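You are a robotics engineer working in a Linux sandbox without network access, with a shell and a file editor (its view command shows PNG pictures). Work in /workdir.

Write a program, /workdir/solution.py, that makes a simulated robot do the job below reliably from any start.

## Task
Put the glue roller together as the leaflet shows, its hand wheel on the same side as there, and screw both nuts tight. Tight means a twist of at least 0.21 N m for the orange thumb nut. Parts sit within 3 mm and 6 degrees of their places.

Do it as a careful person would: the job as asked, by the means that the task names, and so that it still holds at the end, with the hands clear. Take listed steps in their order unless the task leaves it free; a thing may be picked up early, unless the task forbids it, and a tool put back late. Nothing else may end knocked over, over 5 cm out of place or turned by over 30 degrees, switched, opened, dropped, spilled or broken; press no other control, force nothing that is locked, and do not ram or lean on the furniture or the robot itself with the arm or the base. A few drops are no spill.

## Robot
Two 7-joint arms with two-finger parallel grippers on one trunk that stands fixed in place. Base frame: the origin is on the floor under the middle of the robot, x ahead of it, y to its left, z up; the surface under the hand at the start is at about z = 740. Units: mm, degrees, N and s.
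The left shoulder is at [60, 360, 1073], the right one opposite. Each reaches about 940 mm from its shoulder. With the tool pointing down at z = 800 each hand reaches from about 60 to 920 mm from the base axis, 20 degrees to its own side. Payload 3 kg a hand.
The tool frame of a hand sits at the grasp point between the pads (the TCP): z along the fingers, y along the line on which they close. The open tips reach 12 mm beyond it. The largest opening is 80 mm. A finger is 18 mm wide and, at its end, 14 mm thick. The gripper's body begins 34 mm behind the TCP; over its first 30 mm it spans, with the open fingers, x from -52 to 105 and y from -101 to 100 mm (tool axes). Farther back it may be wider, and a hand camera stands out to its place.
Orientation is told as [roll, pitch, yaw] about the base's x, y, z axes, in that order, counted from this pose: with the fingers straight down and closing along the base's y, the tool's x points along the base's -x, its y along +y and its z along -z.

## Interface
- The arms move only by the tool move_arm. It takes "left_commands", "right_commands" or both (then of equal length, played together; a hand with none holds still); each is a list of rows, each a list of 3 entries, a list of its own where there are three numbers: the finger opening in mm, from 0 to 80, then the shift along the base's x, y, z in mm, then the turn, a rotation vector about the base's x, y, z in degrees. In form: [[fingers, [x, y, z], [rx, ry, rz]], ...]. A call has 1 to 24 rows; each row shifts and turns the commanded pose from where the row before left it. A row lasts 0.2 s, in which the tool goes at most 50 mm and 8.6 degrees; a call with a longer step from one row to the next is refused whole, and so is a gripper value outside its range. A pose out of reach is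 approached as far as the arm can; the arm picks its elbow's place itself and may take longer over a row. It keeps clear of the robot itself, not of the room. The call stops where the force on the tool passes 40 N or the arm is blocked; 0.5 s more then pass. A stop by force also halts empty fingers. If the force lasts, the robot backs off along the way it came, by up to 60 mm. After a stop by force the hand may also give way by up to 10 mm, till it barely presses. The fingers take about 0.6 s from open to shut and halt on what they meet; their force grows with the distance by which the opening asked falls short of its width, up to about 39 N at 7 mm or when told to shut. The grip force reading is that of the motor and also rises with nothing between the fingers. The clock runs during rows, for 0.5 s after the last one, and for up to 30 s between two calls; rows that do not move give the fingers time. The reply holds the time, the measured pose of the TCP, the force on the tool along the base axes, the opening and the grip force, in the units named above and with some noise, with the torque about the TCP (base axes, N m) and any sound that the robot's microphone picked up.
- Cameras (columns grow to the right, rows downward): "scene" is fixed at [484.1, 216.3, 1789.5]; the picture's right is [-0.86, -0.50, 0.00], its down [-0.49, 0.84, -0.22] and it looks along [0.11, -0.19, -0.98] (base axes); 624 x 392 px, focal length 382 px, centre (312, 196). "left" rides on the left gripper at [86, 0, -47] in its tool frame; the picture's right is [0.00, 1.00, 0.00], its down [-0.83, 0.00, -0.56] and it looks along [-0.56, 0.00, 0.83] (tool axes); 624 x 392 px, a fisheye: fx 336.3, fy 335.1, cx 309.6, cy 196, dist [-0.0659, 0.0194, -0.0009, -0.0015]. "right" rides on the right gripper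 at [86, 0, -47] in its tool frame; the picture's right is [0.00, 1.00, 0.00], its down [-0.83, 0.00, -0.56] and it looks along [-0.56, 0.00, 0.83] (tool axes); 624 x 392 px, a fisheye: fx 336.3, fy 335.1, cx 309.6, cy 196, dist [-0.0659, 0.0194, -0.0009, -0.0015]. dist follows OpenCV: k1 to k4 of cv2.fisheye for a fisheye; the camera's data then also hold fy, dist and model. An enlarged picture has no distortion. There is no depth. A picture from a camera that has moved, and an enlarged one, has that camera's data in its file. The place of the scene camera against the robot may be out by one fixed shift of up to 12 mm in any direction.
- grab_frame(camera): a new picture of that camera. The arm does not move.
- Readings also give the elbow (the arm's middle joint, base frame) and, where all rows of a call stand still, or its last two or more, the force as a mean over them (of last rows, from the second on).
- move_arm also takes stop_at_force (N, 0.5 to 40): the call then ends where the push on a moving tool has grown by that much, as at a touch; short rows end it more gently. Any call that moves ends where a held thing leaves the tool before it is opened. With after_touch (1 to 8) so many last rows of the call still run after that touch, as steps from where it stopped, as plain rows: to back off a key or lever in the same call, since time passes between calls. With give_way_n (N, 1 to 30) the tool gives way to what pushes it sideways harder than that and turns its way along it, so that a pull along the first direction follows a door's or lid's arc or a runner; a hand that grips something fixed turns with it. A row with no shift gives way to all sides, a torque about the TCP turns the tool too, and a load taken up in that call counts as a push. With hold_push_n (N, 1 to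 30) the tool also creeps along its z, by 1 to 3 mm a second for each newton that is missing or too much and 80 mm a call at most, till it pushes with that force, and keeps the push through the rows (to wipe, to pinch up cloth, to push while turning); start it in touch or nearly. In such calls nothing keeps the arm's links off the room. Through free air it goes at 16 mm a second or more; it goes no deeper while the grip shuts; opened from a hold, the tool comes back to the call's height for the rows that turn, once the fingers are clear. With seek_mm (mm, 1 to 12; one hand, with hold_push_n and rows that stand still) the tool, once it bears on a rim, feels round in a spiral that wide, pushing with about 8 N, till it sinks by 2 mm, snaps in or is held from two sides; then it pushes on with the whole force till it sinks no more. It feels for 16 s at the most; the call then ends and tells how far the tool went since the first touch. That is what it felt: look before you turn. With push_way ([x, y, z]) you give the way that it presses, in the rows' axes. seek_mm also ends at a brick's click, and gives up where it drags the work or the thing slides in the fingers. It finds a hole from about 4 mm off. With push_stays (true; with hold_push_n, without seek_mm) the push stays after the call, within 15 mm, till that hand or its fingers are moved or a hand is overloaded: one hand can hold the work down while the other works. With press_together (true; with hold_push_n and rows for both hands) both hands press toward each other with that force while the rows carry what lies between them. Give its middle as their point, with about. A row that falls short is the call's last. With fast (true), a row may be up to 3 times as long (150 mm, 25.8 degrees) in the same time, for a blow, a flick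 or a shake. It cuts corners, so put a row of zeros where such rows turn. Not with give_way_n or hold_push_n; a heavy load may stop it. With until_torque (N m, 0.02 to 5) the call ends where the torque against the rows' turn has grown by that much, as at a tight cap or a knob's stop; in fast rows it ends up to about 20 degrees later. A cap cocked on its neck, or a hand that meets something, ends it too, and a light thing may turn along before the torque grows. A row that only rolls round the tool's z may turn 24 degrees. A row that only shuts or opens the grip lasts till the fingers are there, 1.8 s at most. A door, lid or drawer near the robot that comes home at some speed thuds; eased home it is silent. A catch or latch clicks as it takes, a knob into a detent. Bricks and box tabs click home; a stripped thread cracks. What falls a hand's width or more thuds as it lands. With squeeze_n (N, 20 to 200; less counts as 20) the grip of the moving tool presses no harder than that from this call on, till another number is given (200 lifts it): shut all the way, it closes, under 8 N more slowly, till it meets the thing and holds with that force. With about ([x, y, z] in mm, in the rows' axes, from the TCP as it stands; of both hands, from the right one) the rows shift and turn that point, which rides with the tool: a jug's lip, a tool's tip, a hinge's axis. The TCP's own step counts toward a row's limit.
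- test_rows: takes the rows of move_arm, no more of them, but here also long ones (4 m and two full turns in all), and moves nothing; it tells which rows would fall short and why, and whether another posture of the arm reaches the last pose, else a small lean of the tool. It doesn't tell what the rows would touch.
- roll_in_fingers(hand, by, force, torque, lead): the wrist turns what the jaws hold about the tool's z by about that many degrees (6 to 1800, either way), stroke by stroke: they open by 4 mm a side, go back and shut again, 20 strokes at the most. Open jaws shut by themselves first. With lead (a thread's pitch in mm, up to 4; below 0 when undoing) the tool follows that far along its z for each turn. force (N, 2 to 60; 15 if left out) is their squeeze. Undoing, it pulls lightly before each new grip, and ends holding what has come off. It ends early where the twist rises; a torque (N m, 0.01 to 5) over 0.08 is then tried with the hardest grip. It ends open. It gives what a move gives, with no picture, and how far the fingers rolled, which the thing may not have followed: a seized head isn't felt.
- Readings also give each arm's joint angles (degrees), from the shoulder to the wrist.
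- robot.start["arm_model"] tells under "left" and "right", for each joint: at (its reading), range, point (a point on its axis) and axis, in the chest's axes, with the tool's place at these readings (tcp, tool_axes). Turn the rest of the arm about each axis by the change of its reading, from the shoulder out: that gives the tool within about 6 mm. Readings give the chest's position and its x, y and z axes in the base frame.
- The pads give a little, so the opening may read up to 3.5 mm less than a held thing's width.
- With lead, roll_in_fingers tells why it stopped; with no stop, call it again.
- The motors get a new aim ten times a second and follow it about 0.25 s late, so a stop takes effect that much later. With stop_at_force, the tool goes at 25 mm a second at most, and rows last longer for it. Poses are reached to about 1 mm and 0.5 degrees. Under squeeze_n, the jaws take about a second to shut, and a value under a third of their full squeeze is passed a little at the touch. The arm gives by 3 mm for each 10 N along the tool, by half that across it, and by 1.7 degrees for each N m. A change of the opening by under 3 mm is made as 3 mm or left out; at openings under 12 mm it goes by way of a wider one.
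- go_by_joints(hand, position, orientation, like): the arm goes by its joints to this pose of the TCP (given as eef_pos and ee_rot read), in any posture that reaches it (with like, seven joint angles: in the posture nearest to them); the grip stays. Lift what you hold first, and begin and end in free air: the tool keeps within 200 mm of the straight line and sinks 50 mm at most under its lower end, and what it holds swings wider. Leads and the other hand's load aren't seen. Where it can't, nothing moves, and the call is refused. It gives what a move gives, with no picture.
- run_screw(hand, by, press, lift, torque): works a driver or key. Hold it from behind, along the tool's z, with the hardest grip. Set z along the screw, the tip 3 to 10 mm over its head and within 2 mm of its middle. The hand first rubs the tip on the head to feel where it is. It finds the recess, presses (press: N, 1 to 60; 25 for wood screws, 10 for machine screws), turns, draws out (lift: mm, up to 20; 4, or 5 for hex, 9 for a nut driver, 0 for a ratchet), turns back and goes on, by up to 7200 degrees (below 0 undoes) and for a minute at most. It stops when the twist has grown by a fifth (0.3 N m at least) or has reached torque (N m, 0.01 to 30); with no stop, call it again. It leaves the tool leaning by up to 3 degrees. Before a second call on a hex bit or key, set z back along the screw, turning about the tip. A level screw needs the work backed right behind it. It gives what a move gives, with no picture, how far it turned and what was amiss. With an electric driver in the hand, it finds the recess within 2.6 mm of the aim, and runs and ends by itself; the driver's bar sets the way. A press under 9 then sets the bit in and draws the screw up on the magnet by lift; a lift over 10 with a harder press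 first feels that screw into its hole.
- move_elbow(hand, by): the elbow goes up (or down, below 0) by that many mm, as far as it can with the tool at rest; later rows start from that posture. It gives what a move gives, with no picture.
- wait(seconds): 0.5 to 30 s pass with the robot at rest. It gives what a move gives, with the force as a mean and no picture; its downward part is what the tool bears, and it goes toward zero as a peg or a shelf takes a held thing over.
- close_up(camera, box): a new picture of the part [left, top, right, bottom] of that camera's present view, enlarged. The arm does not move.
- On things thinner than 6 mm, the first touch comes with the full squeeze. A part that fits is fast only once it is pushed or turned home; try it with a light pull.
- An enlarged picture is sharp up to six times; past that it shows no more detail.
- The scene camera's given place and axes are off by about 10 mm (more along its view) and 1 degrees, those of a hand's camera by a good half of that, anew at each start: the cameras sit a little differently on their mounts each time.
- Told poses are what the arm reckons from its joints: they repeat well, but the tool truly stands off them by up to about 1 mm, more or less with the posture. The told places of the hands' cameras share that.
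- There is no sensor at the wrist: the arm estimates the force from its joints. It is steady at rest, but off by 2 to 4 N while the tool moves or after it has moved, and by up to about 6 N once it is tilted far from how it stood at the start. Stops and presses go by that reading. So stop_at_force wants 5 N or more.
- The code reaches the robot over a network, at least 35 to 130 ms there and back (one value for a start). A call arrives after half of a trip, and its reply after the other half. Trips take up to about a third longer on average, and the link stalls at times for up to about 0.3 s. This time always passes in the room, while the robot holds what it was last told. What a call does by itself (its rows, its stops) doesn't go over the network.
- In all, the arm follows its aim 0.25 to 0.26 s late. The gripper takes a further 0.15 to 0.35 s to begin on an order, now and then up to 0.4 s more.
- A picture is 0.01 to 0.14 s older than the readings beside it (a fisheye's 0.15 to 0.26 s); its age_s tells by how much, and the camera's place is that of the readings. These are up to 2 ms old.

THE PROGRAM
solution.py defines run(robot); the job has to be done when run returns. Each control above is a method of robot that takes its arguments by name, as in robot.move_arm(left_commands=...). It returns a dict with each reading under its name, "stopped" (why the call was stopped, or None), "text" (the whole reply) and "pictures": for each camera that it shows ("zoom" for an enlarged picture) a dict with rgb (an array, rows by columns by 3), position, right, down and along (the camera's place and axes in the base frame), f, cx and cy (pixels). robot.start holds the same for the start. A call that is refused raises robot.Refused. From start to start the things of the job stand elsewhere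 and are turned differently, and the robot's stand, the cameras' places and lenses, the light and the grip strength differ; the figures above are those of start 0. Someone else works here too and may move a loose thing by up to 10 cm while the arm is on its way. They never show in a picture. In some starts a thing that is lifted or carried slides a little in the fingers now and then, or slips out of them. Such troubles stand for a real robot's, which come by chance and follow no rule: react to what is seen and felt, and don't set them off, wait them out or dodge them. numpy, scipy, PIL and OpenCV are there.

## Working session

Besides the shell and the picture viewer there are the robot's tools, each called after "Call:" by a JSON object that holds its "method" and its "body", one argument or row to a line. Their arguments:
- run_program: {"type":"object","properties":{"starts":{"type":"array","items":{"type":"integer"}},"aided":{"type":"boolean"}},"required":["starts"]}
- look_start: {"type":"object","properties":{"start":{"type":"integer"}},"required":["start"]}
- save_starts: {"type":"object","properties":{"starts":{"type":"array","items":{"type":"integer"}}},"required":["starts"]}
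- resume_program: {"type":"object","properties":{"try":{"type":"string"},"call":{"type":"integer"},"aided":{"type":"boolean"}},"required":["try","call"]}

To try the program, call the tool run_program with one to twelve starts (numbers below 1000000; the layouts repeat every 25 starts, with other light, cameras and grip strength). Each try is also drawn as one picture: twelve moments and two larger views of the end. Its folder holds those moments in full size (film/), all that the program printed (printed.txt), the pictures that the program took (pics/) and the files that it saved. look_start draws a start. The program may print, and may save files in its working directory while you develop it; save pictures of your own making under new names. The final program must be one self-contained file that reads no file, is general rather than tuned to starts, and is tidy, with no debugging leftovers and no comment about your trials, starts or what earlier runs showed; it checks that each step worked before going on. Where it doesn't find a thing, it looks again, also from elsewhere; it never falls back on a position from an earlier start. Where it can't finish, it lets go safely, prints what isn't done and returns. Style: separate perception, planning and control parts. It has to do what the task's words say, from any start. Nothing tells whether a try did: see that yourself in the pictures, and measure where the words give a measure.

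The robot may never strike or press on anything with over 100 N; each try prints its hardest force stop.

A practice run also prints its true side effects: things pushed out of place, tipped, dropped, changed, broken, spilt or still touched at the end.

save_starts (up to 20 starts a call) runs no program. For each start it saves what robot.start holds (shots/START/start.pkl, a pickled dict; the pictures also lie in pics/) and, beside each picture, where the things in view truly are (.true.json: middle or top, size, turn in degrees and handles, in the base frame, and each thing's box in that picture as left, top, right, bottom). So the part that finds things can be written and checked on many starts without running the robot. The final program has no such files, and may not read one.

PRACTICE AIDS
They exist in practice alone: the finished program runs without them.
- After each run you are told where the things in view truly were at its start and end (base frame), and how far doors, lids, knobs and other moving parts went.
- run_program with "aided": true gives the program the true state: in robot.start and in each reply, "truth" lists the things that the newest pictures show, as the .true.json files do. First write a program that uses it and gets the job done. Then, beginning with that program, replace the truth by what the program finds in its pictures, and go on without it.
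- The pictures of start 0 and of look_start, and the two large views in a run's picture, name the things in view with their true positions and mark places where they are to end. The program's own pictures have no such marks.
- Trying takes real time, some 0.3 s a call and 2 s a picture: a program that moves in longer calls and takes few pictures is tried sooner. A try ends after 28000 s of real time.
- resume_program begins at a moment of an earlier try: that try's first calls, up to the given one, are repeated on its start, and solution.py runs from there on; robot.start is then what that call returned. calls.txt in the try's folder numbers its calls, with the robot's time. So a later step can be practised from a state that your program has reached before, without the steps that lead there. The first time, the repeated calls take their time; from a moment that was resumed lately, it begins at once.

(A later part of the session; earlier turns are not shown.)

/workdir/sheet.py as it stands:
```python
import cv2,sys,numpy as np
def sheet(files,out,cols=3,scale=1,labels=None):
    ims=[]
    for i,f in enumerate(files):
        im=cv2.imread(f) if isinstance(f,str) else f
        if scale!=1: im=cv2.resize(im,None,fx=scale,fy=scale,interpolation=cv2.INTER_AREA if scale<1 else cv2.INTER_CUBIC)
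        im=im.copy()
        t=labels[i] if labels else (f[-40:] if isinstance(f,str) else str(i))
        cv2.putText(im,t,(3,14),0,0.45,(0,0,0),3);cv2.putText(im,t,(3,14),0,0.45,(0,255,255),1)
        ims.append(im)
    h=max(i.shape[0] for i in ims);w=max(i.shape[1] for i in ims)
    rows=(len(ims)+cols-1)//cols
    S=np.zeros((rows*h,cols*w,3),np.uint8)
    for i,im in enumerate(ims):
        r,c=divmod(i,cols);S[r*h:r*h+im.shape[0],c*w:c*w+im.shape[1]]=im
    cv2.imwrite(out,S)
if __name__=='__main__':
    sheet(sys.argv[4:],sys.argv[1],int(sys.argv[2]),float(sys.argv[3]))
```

```bash
cd /workdir && cat dev.py && cat hooks.py && sed -n 1,400p runs/038_start212/log.txt | cut -c1-260 | tail -150
```

```text
import pickle,time,sys,glob,json
from lib import *
from sheet import sheet
np.set_printoptions(precision=2,suppress=True,linewidth=170)
def rpy(T): return Rotation.from_matrix(T[:3,:3]).as_euler('xyz',degrees=True)
def show(T): return f'{T[:3,3]} {rpy(T)}'
def draw(pic,items,z=1,flip=True):
    im=cv2.resize(pic.rgb[:,:,::-1],None,fx=z,fy=z,interpolation=cv2.INTER_CUBIC)
    cols=[(255,255,0),(255,0,255),(0,255,0),(0,0,255)]
    for j,(kind,T) in enumerate(items):
        s=kind.shape;idx=s.facing(apply(inverse(T),pic.eye));P=apply(T,s.points[idx])
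        for u in pic.project(P[pic.shows(P)]):cv2.circle(im,tuple(int(a) for a in ((u+.5)*z-.5)*16),12,cols[j%4],-1,cv2.LINE_AA,4)
    return np.ascontiguousarray(im[::-1,::-1]) if flip else im
KINDS={k.name:k for k in (FRAME,LEAFLET,BEARING_BOARD,ROLLER_BOARD,*PARTS)}
class Run:
    def __init__(s,name):
        s.dir=(glob.glob(f'/workdir/runs/{name}') or sorted(glob.glob(f'/workdir/runs/{name}*')))[-1] if not str(name).startswith('/') else name
        s.log=pickle.load(open(s.dir+'/log.pkl','rb'));s.files=sorted(glob.glob(s.dir+'/pics/*_zoom.png'),key=lambda f:int(f.split('/')[-1].split('_')[0]))
        s.files=s.files[len(s.files)-len(s.log['pictures']):];s.start=int(s.dir.split('start')[-1].split('_')[0]);s.events=s.log['events']
    def pic(s,n,final=False):
        m=s.log['pictures'][n];cam=Camera.__new__(Camera);cam.correction,cam.certainty,cam.mount=s.log['cameras'][m['side']] if final else (m['correction'],m['certainty'],m['mount'])
        cam.cast=m.get('cast',np.zeros(2));T=m['told'];shot=dict(rgb=cv2.imread(s.files[n])[:,:,::-1].copy(),f=m['focal'],cx=m['middle'][0],cy=m['middle'][1],position=T[:3,3],right=T[:3,0],down=T[:3,1],along=T[:3,2])
        p=Picture(shot,cam,hand_solids(round(m['gap']),round(m['gap'])));p.number=n;return p
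    def things(s): return [Thing(KINDS[n],T,STEPS[k] if k is not None else None) for n,T,k in s.log['things']]
    def sheet(s,numbers,out='tmp/a.png',cols=4,scale=.7,marks=True):
        ims=[];labels=[]
        for n in numbers:
            ev=[e for e in s.events if n in e['pictures'] and 'kind' in e] if marks else []
            best={}
            for e in ev:
                if e['kind'] not in best or len(e['pictures'])<=2:best[e['kind']]=e
            ims.append(draw(s.pic(n),[(KINDS[e['kind']],e['pose']) for e in best.values()]));labels.append(f'{n} '+' '.join(f"{e['kind'][:6]} {e['score']:.2f}" for e in best.values()))
        sheet(ims,out,cols,scale,labels)
# ---- development hooks (never in the final file)
import pickle as _pickle, time as _time, sys as _sys, traceback as _tb
np.set_printoptions(precision=1, suppress=True, linewidth=200)
_LOG = dict(pictures=[], events=[], truth={})
_T0 = _time.time()
if __name__ != 'lib': _sys.stdout = open('log.txt', 'w', buffering=1)
_STATE = dict(calls=0, time=0.0)
def _show(T): return f'{T[:3,3]} {Rotation.from_matrix(T[:3,:3]).as_euler("xyz",degrees=True)}'
class _Spy:
    def __init__(s, robot):
        s._r = robot; s.start = robot.start; s.Refused = robot.Refused; s._note(robot.start)
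        s.start = dict(s.start); s.start['pictures'] = dict(s.start.get('pictures') or {})
        for side in ('left', 'right'): s.start['pictures'].setdefault(side, dict(f=1, cx=0, cy=0, position=[0, 0, 0], right=[1, 0, 0], down=[0, 1, 0], along=[0, 0, 1]))
    def _note(s, r):
        for t in r.get('truth', []) or []:
            _LOG['truth'][(t['name'], tuple(t['centre']))] = (_STATE['calls'], t)
    def __getattr__(s, n):
        f = getattr(s._r, n)
        def g(**k):
            r = f(**k); _STATE['calls'] += 1; _STATE['time'] = r.get('time', _STATE['time']); s._note(r)
            if n == 'go_by_joints': _say('UNWIND')
            if r.get('stopped'): _say('STOPPED', n, r['stopped'][:150].replace('the force on the tool changed by as much as was asked; the commanded pose now lies on the row', 'touch|').split('|')[0])
            for l in r['text'].split('\n'):
                if n == 'move_elbow' or 'joints allow' in l or not l.strip() or l[:30] in (r.get('stopped') or ''): continue
                if ': ' not in l[:26] and n != 'close_up' or 'sound' in l or 'reach' in l: _say('   TEXT', l[:400])
            return r
        return g
_photograph = Arm.photograph
def _photo(self, point, radius):
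    p = _photograph(self, point, radius); p.number = len(_LOG['pictures'])
    _LOG['pictures'].append(dict(call=_STATE['calls'], side=self.side, told=p.told, tool=p.tool, gap=self.gap, focal=p.focal, middle=p.middle,
        point=np.array(point), radius=radius, correction=self.camera.correction.copy(), certainty=self.camera.certainty.copy(), aim=self.aim, read=self.tool, mount=self.camera.mount, cast=self.camera.cast))
    return p
Arm.photograph = _photo
_fit, _search, _calibrate = fit, search, calibrate
_DEPTH = [0]
def _record(what, kind, m, pictures, **k):
    _LOG['events'].append(dict(what=what, kind=kind.name, pose=m.pose.copy(), score=m.score, seen=m.seen, tint=m.tint, pictures=[p.number for p in pictures], **k))
    _say(f'  {what} {kind.name} p{[p.number for p in pictures]} {m.score:.2f} seen {m.seen:.2f} tint {m.tint:.2f} {_show(m.pose)}', k.get('note', ''))
def fit(kind, start, pictures, *a, **k):
    m = _fit(kind, start, pictures, *a, **k)
    if not _DEPTH[0]:
        d = inverse(start) @ m.pose
        _record('fit', kind, m, pictures, start=start.copy(), note=f'moved {d[:3,3]} {rotation_vector(d)}')
    return m
def search(kind, seeds, pictures, *a, **k):
    _DEPTH[0] += 1
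    try: m = _search(kind, seeds, pictures, *a, **k)
    finally: _DEPTH[0] -= 1
    _record('search', kind, m, pictures, seeds=np.array(seeds))
    return m
_best_fit = best_fit
def best_fit(kind, starts, pictures, *a, **k):
    _DEPTH[0] += 1
    try: m = _best_fit(kind, starts, pictures, *a, **k)
    finally: _DEPTH[0] -= 1
    d = inverse(starts[0]) @ m.pose
    _record('best', kind, m, pictures, start=starts[0].copy(), note=f'n{len(starts)} moved {d[:3,3]} {rotation_vector(d)}')
    return m
def calibrate(pictures, *a):
    m = _calibrate(pictures, *a); c = pictures[0].camera; sd = np.sqrt(np.diag(np.linalg.inv(c.certainty)))
    _say('calibrated', c.correction[:3, 3], rotation_vector(c.correction), 'sd', sd[:3], np.degrees(sd[3:]), 'cast', 100 * c.cast)
    return m
_patches_in = Bench.patches_in
def _pi(self, tiles):
    r = _patches_in(self, tiles); pictures = [t.pictures[0] for t in tiles]
    _LOG['events'].append(dict(what='patches', pictures=[p.number for p in pictures], things=[(t.kind.name, t.pose.copy()) for t in self.others()]))
    _say('patches', ' | '.join(f'{p.colour} {p.centre[0]:.0f},{p.centre[1]:.0f} a{p.area:.0f}' for p in r))
    return r
Bench.patches_in = _pi
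def _dump(bench):
    _LOG['things'] = [(t.kind.name, t.pose, STEPS.index(t.step) if t.step else None) for t in bench.things]
    _LOG['cameras'] = {a.side: (a.camera.correction, a.camera.certainty, a.camera.mount) for a in bench.arms}
    _pickle.dump(_LOG, open('log.pkl', 'wb'))
_STATES = {}
def _state(bench, name):
    _STATES[name] = dict(call=_STATE['calls'], things=[(t.kind.name, t.pose.copy(), STEPS.index(t.step) if t.step else None) for t in bench.things],
        arms={a.side: dict(camera=dict(a.camera.__dict__), aim=a.aim, opening=a.opening, load=bench.things.index(a.load) if a.load else None,
              grasp=a.grasp and (a.grasp.tool, a.grasp.width), origin=a.origin) for a in bench.arms})
    _LOG['states'] = _STATES; _LOG.setdefault('first', _STATES[name]['things']); _say('STATE', name, 'rss', __import__('resource').getrusage(0).ru_maxrss // 1024); _dump(bench)
def _restore(bench, blob):
    import base64
    s = _pickle.loads(base64.b64decode(blob)); kinds = {k.name: k for k in (FRAME, LEAFLET, *BOARDS, *PARTS)}
    bench.things = [Thing(kinds[n], T, STEPS[k] if k is not None else None) for n, T, k in s['things']]; _STATE['calls'] = s['call']
    for a in bench.arms:
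        d = s['arms'][a.side]; a.camera.__dict__.update(d['camera']); a.aim, a.opening = (d['aim'], d['opening']) if d['aim'] is not None else (a.aim, a.opening)
        a.load = bench.things[d['load']] if d['load'] is not None else None; a.grasp = d['grasp'] and Grasp(*d['grasp']); a.origin = d.get('origin')
def _wrap(cls, name, before=None, after=None):
    f = getattr(cls, name)
    def g(*a, **k):
        if before: _say(name, before(*a, **k))
        r = f(*a, **k)
        try:
            if after: _say(name, '->', after(r, *a, **k))
        except Exception as e: _say('hook', name, e)
        return r
    setattr(cls, name, g)
def _lean(T): return f'{angle_between(T[:3,2],-EZ):.0f}'
_wrap(Handler, 'take', lambda s, t, arm, g, st: f'{t.kind.name} {t.centre} {arm.side} w{g.width:.0f} tcp{g.tool[:3,3]} lean {_lean(st.tool)} open {st.opening:.0f} cost {g.cost:.1f}+{st.cost:.1f}',
      lambda r, s, t, arm, g, st: f'gap {arm.gap} F{arm.force} M{arm.moment} tcp{arm.grasp.tool[:3,3]}')
_wrap(Handler, 'pick_up', None, lambda r, s, t, p: f'gap {p.arm.gap} F{p.arm.force} M{p.arm.moment} tcp{p.arm.grasp.tool[:3,3]} {rotation_vector(p.arm.grasp.tool @ DOWN)} x{t.pose[:3,0]}')
_wrap(Handler, 'line_up', None, lambda r, s, arm, step: f'{step.kind.name} lean {_lean(r[0].tool)} fall {r[0].fall:.1f} open {r[0].opening:.0f} cost {r[0].cost:.1f} depth {r[1]:.1f}')
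_wrap(Handler, 'put_down', lambda s, arm, st: arm.load.kind.name, lambda r, s, arm, st: f'{arm.tool[:3,3]}')
_wrap(Handler, 'misfit', None, lambda m, s, arm, *a: f'{apply(m, arm.load.centre) - arm.load.centre} {rotation_vector(m)}')
_wrap(Handler, 'lower', None, lambda r, s, arm, d, *a: f'{d:.1f} left {r:.1f} F{arm.force}')
_wrap(Handler, 'drag', lambda s, arm, g, st, poses: f'{flat(poses[0])} to {flat(poses[-1])}', lambda r, s, *a: f'{flat(s.bench.frame.pose)}')
_wrap(Handler, 'rake', lambda s, t, arm, tool, move: f'{t.kind.name} {t.centre} {move} lean {_lean(tool)}')
_wrap(Handler, 'tighten', None, lambda r, *a: f'{r:.2f}')
_wrap(Handler, 'centre_on_nut', None, lambda r, *a: f'{r:.1f}')
_wrap(Arm, 'screw', None, lambda r, s, **k: f"{k['by']:.0f} {k['torque']} " + ' '.join(l for l in s.report.split('\n') if l.startswith(('fingers rolled', 'strokes'))) + f' F{s.force}')
_wrap(Bench, 'inspect', None, lambda r, s, arm, t, step: f'{t.kind.name} {t.step is step} {r:.2f}')
_wrap(Arm, 'feel_for_seat', None, lambda r, s: f'{r:.1f} {s.stopped[:90]}')
_send = Arm._send
def _snd(self, rows, **o):
    r = _send(self, rows, **o)
    with open('moves.txt', 'a') as f:
        print(_STATE['calls'], self.side[0], len(rows), np.sum([x[1] for x in rows], 0).round(1), np.sum([x[2] for x in rows], 0).round(1), 'open', round(rows[-1][0]), o, '| at', self.tool[:3, 3], 'lag', (self.tool[:3, 3] - self.aim[:3, 3]).round(1),
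              rotation_vector(self.tool @ inverse(self.aim)).round(1), 'F', self.force, 'M', self.moment, self.moment[2], 'gap', self.gap, 'q', self.joints.round().astype(int), (self.stopped or '')[:20], file=f)
    return r
Arm._send = _snd
[232 398s r337]   best frame p[74] 0.69 seen 0.38 tint 0.53 [690.2   1.1 740. ] [ -0.    0.  -64.8] n1 moved [ 0.3 -0.4 -0. ] [-0.   0.  -0.1]
[232 398s r337] misfit -> [-0.3  0.5  0.8] [-0.2  0.1 -0.3]
[232 398s r337] line_up -> glue trough lean 21 fall 0.0 open 68 cost 3.9 depth 6.2
[234 401s r339] lower -> 6.2 left 0.6 F[0.1 7.4 6.3]
[239 409s r343]   best frame p[75] 0.75 seen 0.84 tint 0.86 [690.5   1.  740. ] [  0.    0.  -64.8] n1 moved [ 0.2  0.2 -0. ] [0. 0. 0.]
[239 409s r343]   best glue trough p[75] 0.88 seen 1.00 tint 0.93 [691.1   0.7 751. ] [  0.9   0.6 -64. ] n3 moved [0.5 0.4 1. ] [0.9 0.5 0.8]
[243 417s r349]   best frame p[76] 0.73 seen 0.90 tint 0.65 [690.6   1.2 740.1] [  0.1   0.1 -64.9] n1 moved [-0.1  0.2  0.1] [ 0.1  0.1 -0.1]
[243 417s r349]   best glue trough p[75, 76] 0.88 seen 1.00 tint 0.98 [691.3   0.6 750.7] [ -0.2   0.1 -64.3] n3 moved [0.8 0.4 0.7] [-0.3 -0.   0.6]
[243 417s r349] inspect -> glue trough True 0.88
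[243 417s r349] STATE step0 rss 295
[243 417s r353] take bronze bearing [ 754.2 -335.1  757. ] right w19 tcp[ 0.  6. 11.] lean 0 open 37 cost 1.1+0.4
[250 439s r364]   best bronze bearing p[77] 0.80 seen 1.00 tint 1.00 [ 753.7 -334.8  757.3] [ -0.5  -0.1 132. ] n1 moved [0.6 0.2 0.3] [-0.5 -0.1  0.2]
[254 445s r366] take -> gap 19.0 F[ 0.1 -0.4  1.9] M[ 0.  -0.1  0. ] tcp[-0.3  6.4 10.9]
[258 449s r369]   best bronze bearing p[78] 0.79 seen 0.97 tint 1.00 [ 753.1 -334.7  796.6] [ -0.3   0.1 131.8] n1 moved [-0.2  0.   0.1] [-0.3 -0.1 -0.2]
[258 449s r369] pick_up -> gap 19.0 F[-1.  -1.2  0.8] M[ 0.  -0.2 -0.1] tcp[-0.2  6.4 10.9] [  0.2   0.3 -89.8] x[-0.7  0.7 -0. ]
[261 455s r375]   best bronze bearing p[79] 0.71 seen 1.00 tint 1.00 [660.2  67.3 903.8] [ -0.2   0.  115.5] n1 moved [-0.  -0.3 -0.3] [-0.2 -0.  -0.1]
[261 455s r375]   best frame p[79] 0.75 seen 0.57 tint 0.89 [689.8   1.4 739.7] [ -0.1   0.  -65.2] n1 moved [-0.5 -0.6 -0.3] [-0.1  0.  -0.2]
[261 455s r375] misfit -> [ -0.   -0.5 -39.3] [-0.   0.1 -0.5]
[265 460s r379]   best bronze bearing p[80] 0.74 seen 1.00 tint 1.00 [660.1  67.1 864.5] [ -0.1  -0.  115. ] n1 moved [-0.  -0.4 -0.3] [-0.2 -0.1 -0.1]
[265 460s r380]   best frame p[80] 0.76 seen 0.35 tint 1.00 [689.9   1.2 740. ] [ -0.    0.  -65.2] n1 moved [ 0.2  0.  -0. ] [-0.  0.  0.]
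[265 460s r380] misfit -> [ 0.1 -0.4  0.2] [ 0.  0. -0.]
[265 460s r380] line_up -> bronze bearing lean 0 fall 38.3 open 29 cost 4.4 depth 43.5
[268 466s r384] lower -> 43.5 left -0.0 F[-0.2 -0.3  1.3]
[274 475s r388]   best frame p[81] 0.65 seen 0.36 tint 0.36 [690.1   0.9 740.2] [ -0.   -0.1 -65.2] n1 moved [0.4 0.  0.2] [-0.  -0.1 -0. ]
[274 475s r388]   best bronze bearing p[81] 0.81 seen 0.74 tint 0.97 [659.7  66.7 783.2] [  0.2   0.4 -65.3] n18 moved [-0.5  0.   0. ] [ 0.2  0.5 -0.1]
[274 475s r388] inspect -> bronze bearing True 0.81
[274 475s r388] STATE step1 rss 295
[274 475s r390] take bronze bearing [ 713.8 -196.5  757. ] right w19 tcp[ 0.  6. 11.] lean 0 open 37 cost 1.1+0.4
[280 488s r395]   best bronze bearing p[82] 0.80 seen 1.00 tint 1.00 [ 712.9 -196.8  757.1] [ -0.1   0.  -90.4] n1 moved [ 0.2 -0.9  0.1] [-0.1  0.  -0.1]
[284 494s r398] take -> gap 19.0 F[-0.7 -1.2  0.4] M[ 0.1 -0.1  0.2] tcp[ 0.7  6.  10.9]
[288 498s r402]   best bronze bearing p[83] 0.84 seen 1.00 tint 0.60 [ 712.4 -196.6  796.7] [ -0.1   0.1 -90.4] n1 moved [ 0.8 -0.3  0.3] [-0.1  0.  -0.2]
[288 498s r402] pick_up -> gap 19.0 F[-0.4 -0.9 -1.5] M[ 0.1 -0.4 -0. ] tcp[-0.1  6.2 10.6] [ -0.1  -0.2 -89.8] x[-0. -1. -0.]
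[292 505s r410]   best bronze bearing p[84] 0.76 seen 1.00 tint 1.00 [720.4 -64.3 903.8] [ -0.3  -0.2 115.3] n1 moved [ 0.  -0.6 -0.5] [-0.5 -0.  -0. ]
[292 505s r410]   best frame p[84] 0.70 seen 0.58 tint 0.56 [690.1   1.3 740.2] [ -0.1  -0.  -65.1] n1 moved [-0.4  0.2  0.2] [-0.1 -0.   0.1]
[292 505s r410] misfit -> [  0.8   0.7 -39.1] [-0.2 -0.2 -0.2]
[296 510s r414]   best bronze bearing p[85] 0.75 seen 1.00 tint 1.00 [721.7 -63.2 864.4] [ -0.3  -0.3 114.7] n1 moved [ 0.  -0.6 -0.5] [-0.5 -0.  -0.1]
[296 510s r414]   best frame p[85] 0.65 seen 0.37 tint 0.69 [690.3   1.5 740.1] [ -0.    0.  -65.2] n1 moved [-0.1  0.2  0.1] [-0.   0.  -0.1]
[296 510s r414] misfit -> [-0.5 -0.4  0.1] [-0.1 -0.2  0.2]
[300 513s r417]   best bronze bearing p[86] 0.75 seen 1.00 tint 1.00 [720.8 -63.8 865. ] [ -0.6   0.4 114.8] n1 moved [ 0.  -0.6 -0.5] [-0.5 -0.  -0.1]
[300 513s r417]   best frame p[86] 0.65 seen 0.36 tint 0.82 [690.3   1.2 740.1] [ -0.1   0.  -65.2] n1 moved [ 0.2 -0.1  0.1] [-0.1  0.   0. ]
[300 513s r417] misfit -> [ 0.4  0.1 -0.4] [0.3 0.4 0.2]
[300 513s r417] line_up -> bronze bearing lean 0 fall 38.3 open 29 cost 4.4 depth 44.0
[303 519s r421] lower -> 44.0 left -0.5 F[ 0.4 -1.1  1. ]
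[308 527s r426]   best frame p[87] 0.70 seen 0.35 tint 0.38 [690.4   2.1 740. ] [ -0.    0.1 -65.1] n1 moved [-0.7  0.4  0. ] [-0.   0.1  0. ]
[308 527s r426]   best bronze bearing p[87] 0.82 seen 0.73 tint 1.00 [720.5 -63.2 783.1] [  0.4  -0.1 -64.7] n18 moved [-0.2 -0.1  0.2] [ 0.4 -0.2  0.4]
[308 527s r426] inspect -> bronze bearing True 0.82
[308 527s r426] STATE step2 rss 295
[308 527s r427] take steel roller [825.5 340.4 768.7] left w44 tcp[-9.5  0.   3.5] lean 3 open 62 cost 4.5+0.8
[315 547s r435]   best steel roller p[88] 0.66 seen 1.00 tint 0.67 [835.5 347.8 766.9] [   0.3   -6.9 -145. ] n1 moved [ 0.4 -0.3 -0.3] [ 0.3 -0.1 -0.1]
[319 553s r438] take -> gap 43.6 F[ 0.5  0.7 -0.5] M[-0.1  0.2  0. ] tcp[-9.7 -0.1  3.5]
[323 557s r442]   best steel roller p[89] 0.76 seen 0.69 tint 0.74 [835.5 348.  806.8] [   0.3   -7.3 -144.6] n1 moved [ 0.4 -0.4  0.2] [ 0.  -0.6  0.2]
[323 557s r442] pick_up -> gap 43.6 F[ 0.9  0.5 -5.1] M[-0.1  0.  -0. ] tcp[-10.1   0.3   3.4] [ 0.  10.4 -0.2] x[-0.8 -0.6  0.1]
[324 560s r444] STOPPED move_arm stopped in row 5 (left hand): the held thing left the tool; the commanded pose is now the measured one
Setback: the left arm was stopped on its way: stopped in row 5 (left hand): the held thing left the tool; the commanded pose is now the measured one.
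[330 573s r454]   search frame p[90] 0.73 seen 0.90 tint 0.85 [690.3   1.4 740.4] [ -0.1   0.1 -65.2] 
[334 581s r461]   search frame p[91] 0.70 seen 0.58 tint 0.69 [690.5   1.2 740.1] [  0.   -0.  -65.1] 
[337 585s r464]   search frame p[92] 0.69 seen 0.77 tint 0.63 [690.5   1.5 739.8] [  0.    0.1 -65.2] 
[337 585s r465]   fit frame p[90, 91, 92] 0.71 seen 0.75 tint 0.75 [690.5   1.4 740. ] [ -0.    0.1 -65.1] moved [-0.  0.  0.] [-0.   0.1  0. ]
[337 585s r465] calibrated [-3.2  0.7 -4.7] [ 0.1 -0.1 -0. ] sd [0.4 0.2 0.2] [0.  0.1 0.1] cast [4.  6.4]
[337 585s r465] patches 
[342 598s r472] patches grey 846,179 a728 | grey 928,253 a2474 | white 845,181 a907 | white 927,256 a3086
[348 606s r481]   search steel roller p[94, 95] 0.73 seen 0.92 tint 0.69 [910.5 255.1 762.5] [  -0.    -0.9 -137.9] 
[348 606s r482] take steel roller [900.9 246.4 763.6] left w53 tcp[13.5  2.2 29.6] lean 32 open 60 cost 9.1+4.7
[355 623s r493]   best steel roller p[96] 0.76 seen 1.00 tint 0.70 [910.6 254.9 763. ] [  29.9   -1.  -137.9] n1 moved [ 0.1 -0.  -0.5] [-0.1 -0.   0.1]
Setback: the fingers did not close on the steel roller.
[367 648s r509]   search frame p[97] 0.73 seen 0.89 tint 0.89 [690.2   1.4 740.2] [ -0.1   0.1 -65.1] 
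[371 656s r514]   search frame p[98] 0.71 seen 0.58 tint 0.73 [690.7   1.3 739.9] [  0.   -0.  -65.1] 
[374 660s r518]   search frame p[99] 0.69 seen 0.77 tint 0.63 [690.4   1.6 739.8] [  0.    0.1 -65.1] 
[374 660s r518]   fit frame p[97, 98, 99] 0.71 seen 0.75 tint 0.75 [690.4   1.5 740. ] [  0.    0.1 -65.1] moved [-0.1  0.  -0. ] [0.  0.1 0. ]
[374 660s r518] calibrated [-3.2  0.7 -4.7] [ 0.1 -0.1 -0.1] sd [0.4 0.2 0.2] [0.  0.1 0.1] cast [4.  6.4]
[374 660s r518] patches 
[379 674s r526] patches grey 845,183 a834 | grey 921,249 a2792 | white 893,227 a4530
[386 682s r534]   search steel roller p[101, 102] 0.74 seen 0.99 tint 0.65 [913.  252.3 762.3] [   0.    -1.1 -138. ] 
[386 682s r535] take steel roller [903.3 243.6 763.3] left w52 tcp[13.7  2.2 33.9] lean 32 open 59 cost 13.1+5.5
[391 695s r543]   best steel roller p[103] 0.80 seen 0.98 tint 0.67 [913.3 251.9 762.8] [  29.8   -1.2 -138. ] n1 moved [ 0.   0.3 -0.5] [-0.2 -0.1 -0. ]
Setback: the fingers did not close on the steel roller.
[403 720s r558]   search frame p[104] 0.72 seen 0.89 tint 0.85 [690.3   1.4 740.1] [ -0.1   0.1 -65.1] 
[407 728s r563]   search frame p[105] 0.71 seen 0.58 tint 0.73 [690.6   1.2 740.1] [  0.   -0.  -65.1] 
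[410 732s r566]   search frame p[106] 0.70 seen 0.78 tint 0.68 [690.5   1.8 739.9] [  0.    0.1 -65.1] 
[410 732s r567]   fit frame p[104, 105, 106] 0.71 seen 0.75 tint 0.76 [690.5   1.5 740. ] [ -0.    0.1 -65. ] moved [-0.  0.  0.] [-0.   0.1  0. ]
[410 732s r567] calibrated [-3.4  0.7 -4.7] [ 0.1 -0.1 -0.1] sd [0.4 0.2 0.2] [0.  0.1 0.1] cast [4.  6.4]
[410 732s r567] patches 
[414 744s r574] patches grey 919,248 a2970 | grey 825,161 a425 | white 907,239 a4464
[421 755s r584]   search steel roller p[108, 109] 0.75 seen 0.98 tint 0.68 [914.  252.3 762.4] [   0.    -1.  -138.2] 
[421 755s r584] take steel roller [904.3 243.6 763.4] left w52 tcp[13.7  2.1 34.8] lean 55 open 59 cost 9.0+6.8
[428 771s r595]   best steel roller p[110] 0.57 seen 0.88 tint 0.71 [914.2 252.3 763.4] [  29.2   -1.4 -138.4] n1 moved [-0.2  0.1  0.1] [-0.8 -0.4  0. ]
Setback: the fingers did not close on the steel roller.
[442 799s r614]   search frame p[111] 0.71 seen 0.89 tint 0.85 [690.2   1.5 740.1] [ -0.1   0.1 -65. ] 
[446 807s r621]   search frame p[112] 0.72 seen 0.58 tint 0.73 [690.4   1.5 739.9] [  0.  -0. -65.] 
[449 812s r624]   search frame p[113] 0.69 seen 0.78 tint 0.68 [690.5   1.7 739.7] [  0.    0.1 -65. ] 
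[449 812s r625]   fit frame p[111, 112, 113] 0.71 seen 0.75 tint 0.76 [690.4   1.6 740. ] [  0.    0.1 -65. ] moved [-0.  0. -0.] [0.  0.1 0. ]
[449 812s r625] calibrated [-3.4  0.7 -4.7] [ 0.1 -0.1 -0.1] sd [0.4 0.2 0.2] [0.  0.1 0.1] cast [4.  6.4]
[449 812s r625] patches 
[455 827s r634] patches grey 981,157 a34122 | orange 982,116 a288 | white 986,169 a40983
[463 839s r644]   search steel roller p[115, 116] 0.42 seen 0.27 tint 0.25 [931.8 110.2 781.9] [-0.  -3.9 91.5] 
[470 852s r654]   search steel roller p[117, 118] 0.63 seen 0.18 tint 0.38 [927.4  95.4 768.1] [ 0.  -0.5 96.1] 
[473 858s r658] patches grey 938,254 a2045 | grey 845,171 a724 | white 936,257 a2547 | white 845,173 a1002
[473 858s r658] patches 
[480 868s r667]   search steel roller p[120, 121] 0.74 seen 0.91 tint 0.68 [914.7 251.3 762.5] [   0.    -1.1 -138.8] 
[480 868s r668] take steel roller [905.  242.7 763.3] left w50 tcp[13.7  1.9 34.9] lean 55 open 57 cost 9.8+6.7
[487 885s r681]   best steel roller p[122] 0.57 seen 0.88 tint 0.71 [915.3 251.5 763. ] [  29.6   -1.3 -138.9] n1 moved [-0.5  0.2 -0.2] [-0.4 -0.2 -0. ]
Setback: the fingers did not close on the steel roller.
[502 913s r701]   search frame p[123] 0.72 seen 0.89 tint 0.84 [690.2   1.3 740.3] [ -0.1   0.1 -65. ] 
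[506 922s r707]   search frame p[124] 0.70 seen 0.58 tint 0.73 [690.7   1.4 740. ] [  0.   -0.  -64.9] 
[509 926s r712]   search frame p[125] 0.69 seen 0.78 tint 0.68 [690.4   1.7 740. ] [  0.    0.1 -65. ] 
[509 926s r712]   fit frame p[123, 124, 125] 0.71 seen 0.75 tint 0.76 [690.4   1.5 740. ] [ -0.    0.1 -65. ] moved [-0.  0.  0.] [-0.   0.1 -0. ]
[509 926s r712] calibrated [-3.4  0.7 -4.7] [ 0.1 -0.1 -0.1] sd [0.3 0.1 0.2] [0.  0.1 0.1] cast [4.  6.4]
[509 926s r712] patches 
[515 940s r723] patches grey 982,158 a34396 | orange 981,116 a283 | white 986,169 a41019
[523 952s r734]   search steel roller p[127, 128] 0.39 seen 0.48 tint 0.91 [927.  141.8 812.3] [  0.   19.6 -70.5] 
[531 966s r746]   search steel roller p[129, 130] 0.61 seen 0.18 tint 0.50 [928.   95.2 772.3] [ 0.   2.5 96.6] 
[534 972s r751] patches grey 917,247 a3270 | grey 823,163 a414 | white 907,239 a4718
[534 972s r751] patches 
[541 984s r763]   search steel roller p[132, 133] 0.74 seen 0.97 tint 0.67 [915.4 251.  762.3] [   0.    -1.  -138.9] 
[541 984s r763] take steel roller [905.6 242.4 763.4] left w50 tcp[13.7  1.8 34.8] lean 55 open 57 cost 12.8+7.1
[548 1000s r775]   best steel roller p[134] 0.57 seen 0.88 tint 0.71 [915.6 251.4 763. ] [  29.9   -1.1 -138.9] n1 moved [-0.4 -0.2 -0. ] [-0.1 -0.1  0. ]
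Setback: the fingers did not close on the steel roller.
[561 1027s r794]   search frame p[135] 0.72 seen 0.89 tint 0.84 [690.1   1.3 740.3] [ -0.1   0.1 -65. ] 
[565 1035s r800]   search frame p[136] 0.71 seen 0.58 tint 0.73 [690.6   1.5 739.9] [  0.   -0.  -64.9] 
[568 1039s r804]   search frame p[137] 0.70 seen 0.77 tint 0.63 [690.3   1.6 739.9] [  0.    0.1 -65. ] 
[568 1039s r805]   fit frame p[135, 136, 137] 0.71 seen 0.75 tint 0.74 [690.4   1.5 740. ] [ -0.    0.1 -65. ] moved [-0.1  0.   0. ] [-0.   0.1 -0. ]
[568 1039s r805] calibrated [-3.4  0.7 -4.6] [ 0.1 -0.1 -0.1] sd [0.3 0.1 0.1] [0.  0.1 0.1] cast [4.  6.4]
[568 1039s r805] patches 
[574 1053s r814] patches grey 851,179 a661 | grey 933,249 a2305 | white 847,181 a901 | white 932,251 a2968
[581 1064s r823]   search steel roller p[139, 140] 0.78 seen 0.81 tint 0.68 [916.5 250.  762.6] [   0.   -1. -139.] 
[581 1064s r824] rake steel roller [906.7 241.4 763.5] [ 0. 80.  0.] lean 30
[587 1079s r832] lower -> 15.0 left -1.7 F[-1.2  1.6 -1. ]
[592 1089s r840] patches grey 847,177 a813 | grey 930,248 a2509 | white 846,179 a1046 | white 930,251 a3128
[592 1089s r840] patches 
[599 1100s r848]   search steel roller p[142, 143] 0.77 seen 0.92 tint 0.69 [916.3 249.7 762.4] [  -0.   -1. -139.] 
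[599 1100s r849] rake steel roller [906.5 241.1 763.4] [ 0. 80.  0.] lean 30
[605 1114s r857] lower -> 15.0 left -2.2 F[ 0.4  1.5 -0.2]
[611 1128s r867] patches grey 936,255 a1709 | grey 864,197 a325 | white 930,253 a2375
[611 1128s r867] patches 
[618 1140s r878]   search steel roller p[145, 146] 0.74 seen 0.88 tint 0.67 [916.6 249.8 762.5] [   0.    -1.1 -139.1] 
[618 1140s r879] rake steel roller [906.8 241.3 763.3] [ 0. 80.  0.] lean 30
[624 1154s r889] lower -> 15.0 left -2.2 F[-1.3  2.4  0.5]
[630 1167s r898] patches grey 949,195 a15474 | orange 954,158 a41 | white 945,196 a16999
[630 1167s r898] patches 
[638 1179s r910]   search steel roller p[148, 149] 0.78 seen 0.97 tint 0.72 [916.6 249.6 762.2] [   0.    -1.  -139.1] 
[638 1179s r910] rake steel roller [906.7 241.1 763.4] [ 0. 80.  0.] lean 30
[644 1195s r922] lower -> 15.0 left -2.2 F[-1.1  2.3 -0.1]
Traceback (most recent call last):
  File "solution.py", line 2698, in run
    job.persist(partial(job.advance, step), 10 if '_BLOB' not in globals() else 6)
    ~~~~~~~~~~~^^^^^^^^^^^^^^^^^^^^^^^^^^^^^^^^^^^^^^^^^^^^^^^^^^^^^^^^^^^^^^^^^^^
  File "solution.py", line 2469, in persist
    raise Hopeless("too many tries")
<run_path>.Hopeless: too many tries
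[649 1210s r933] left 11
```

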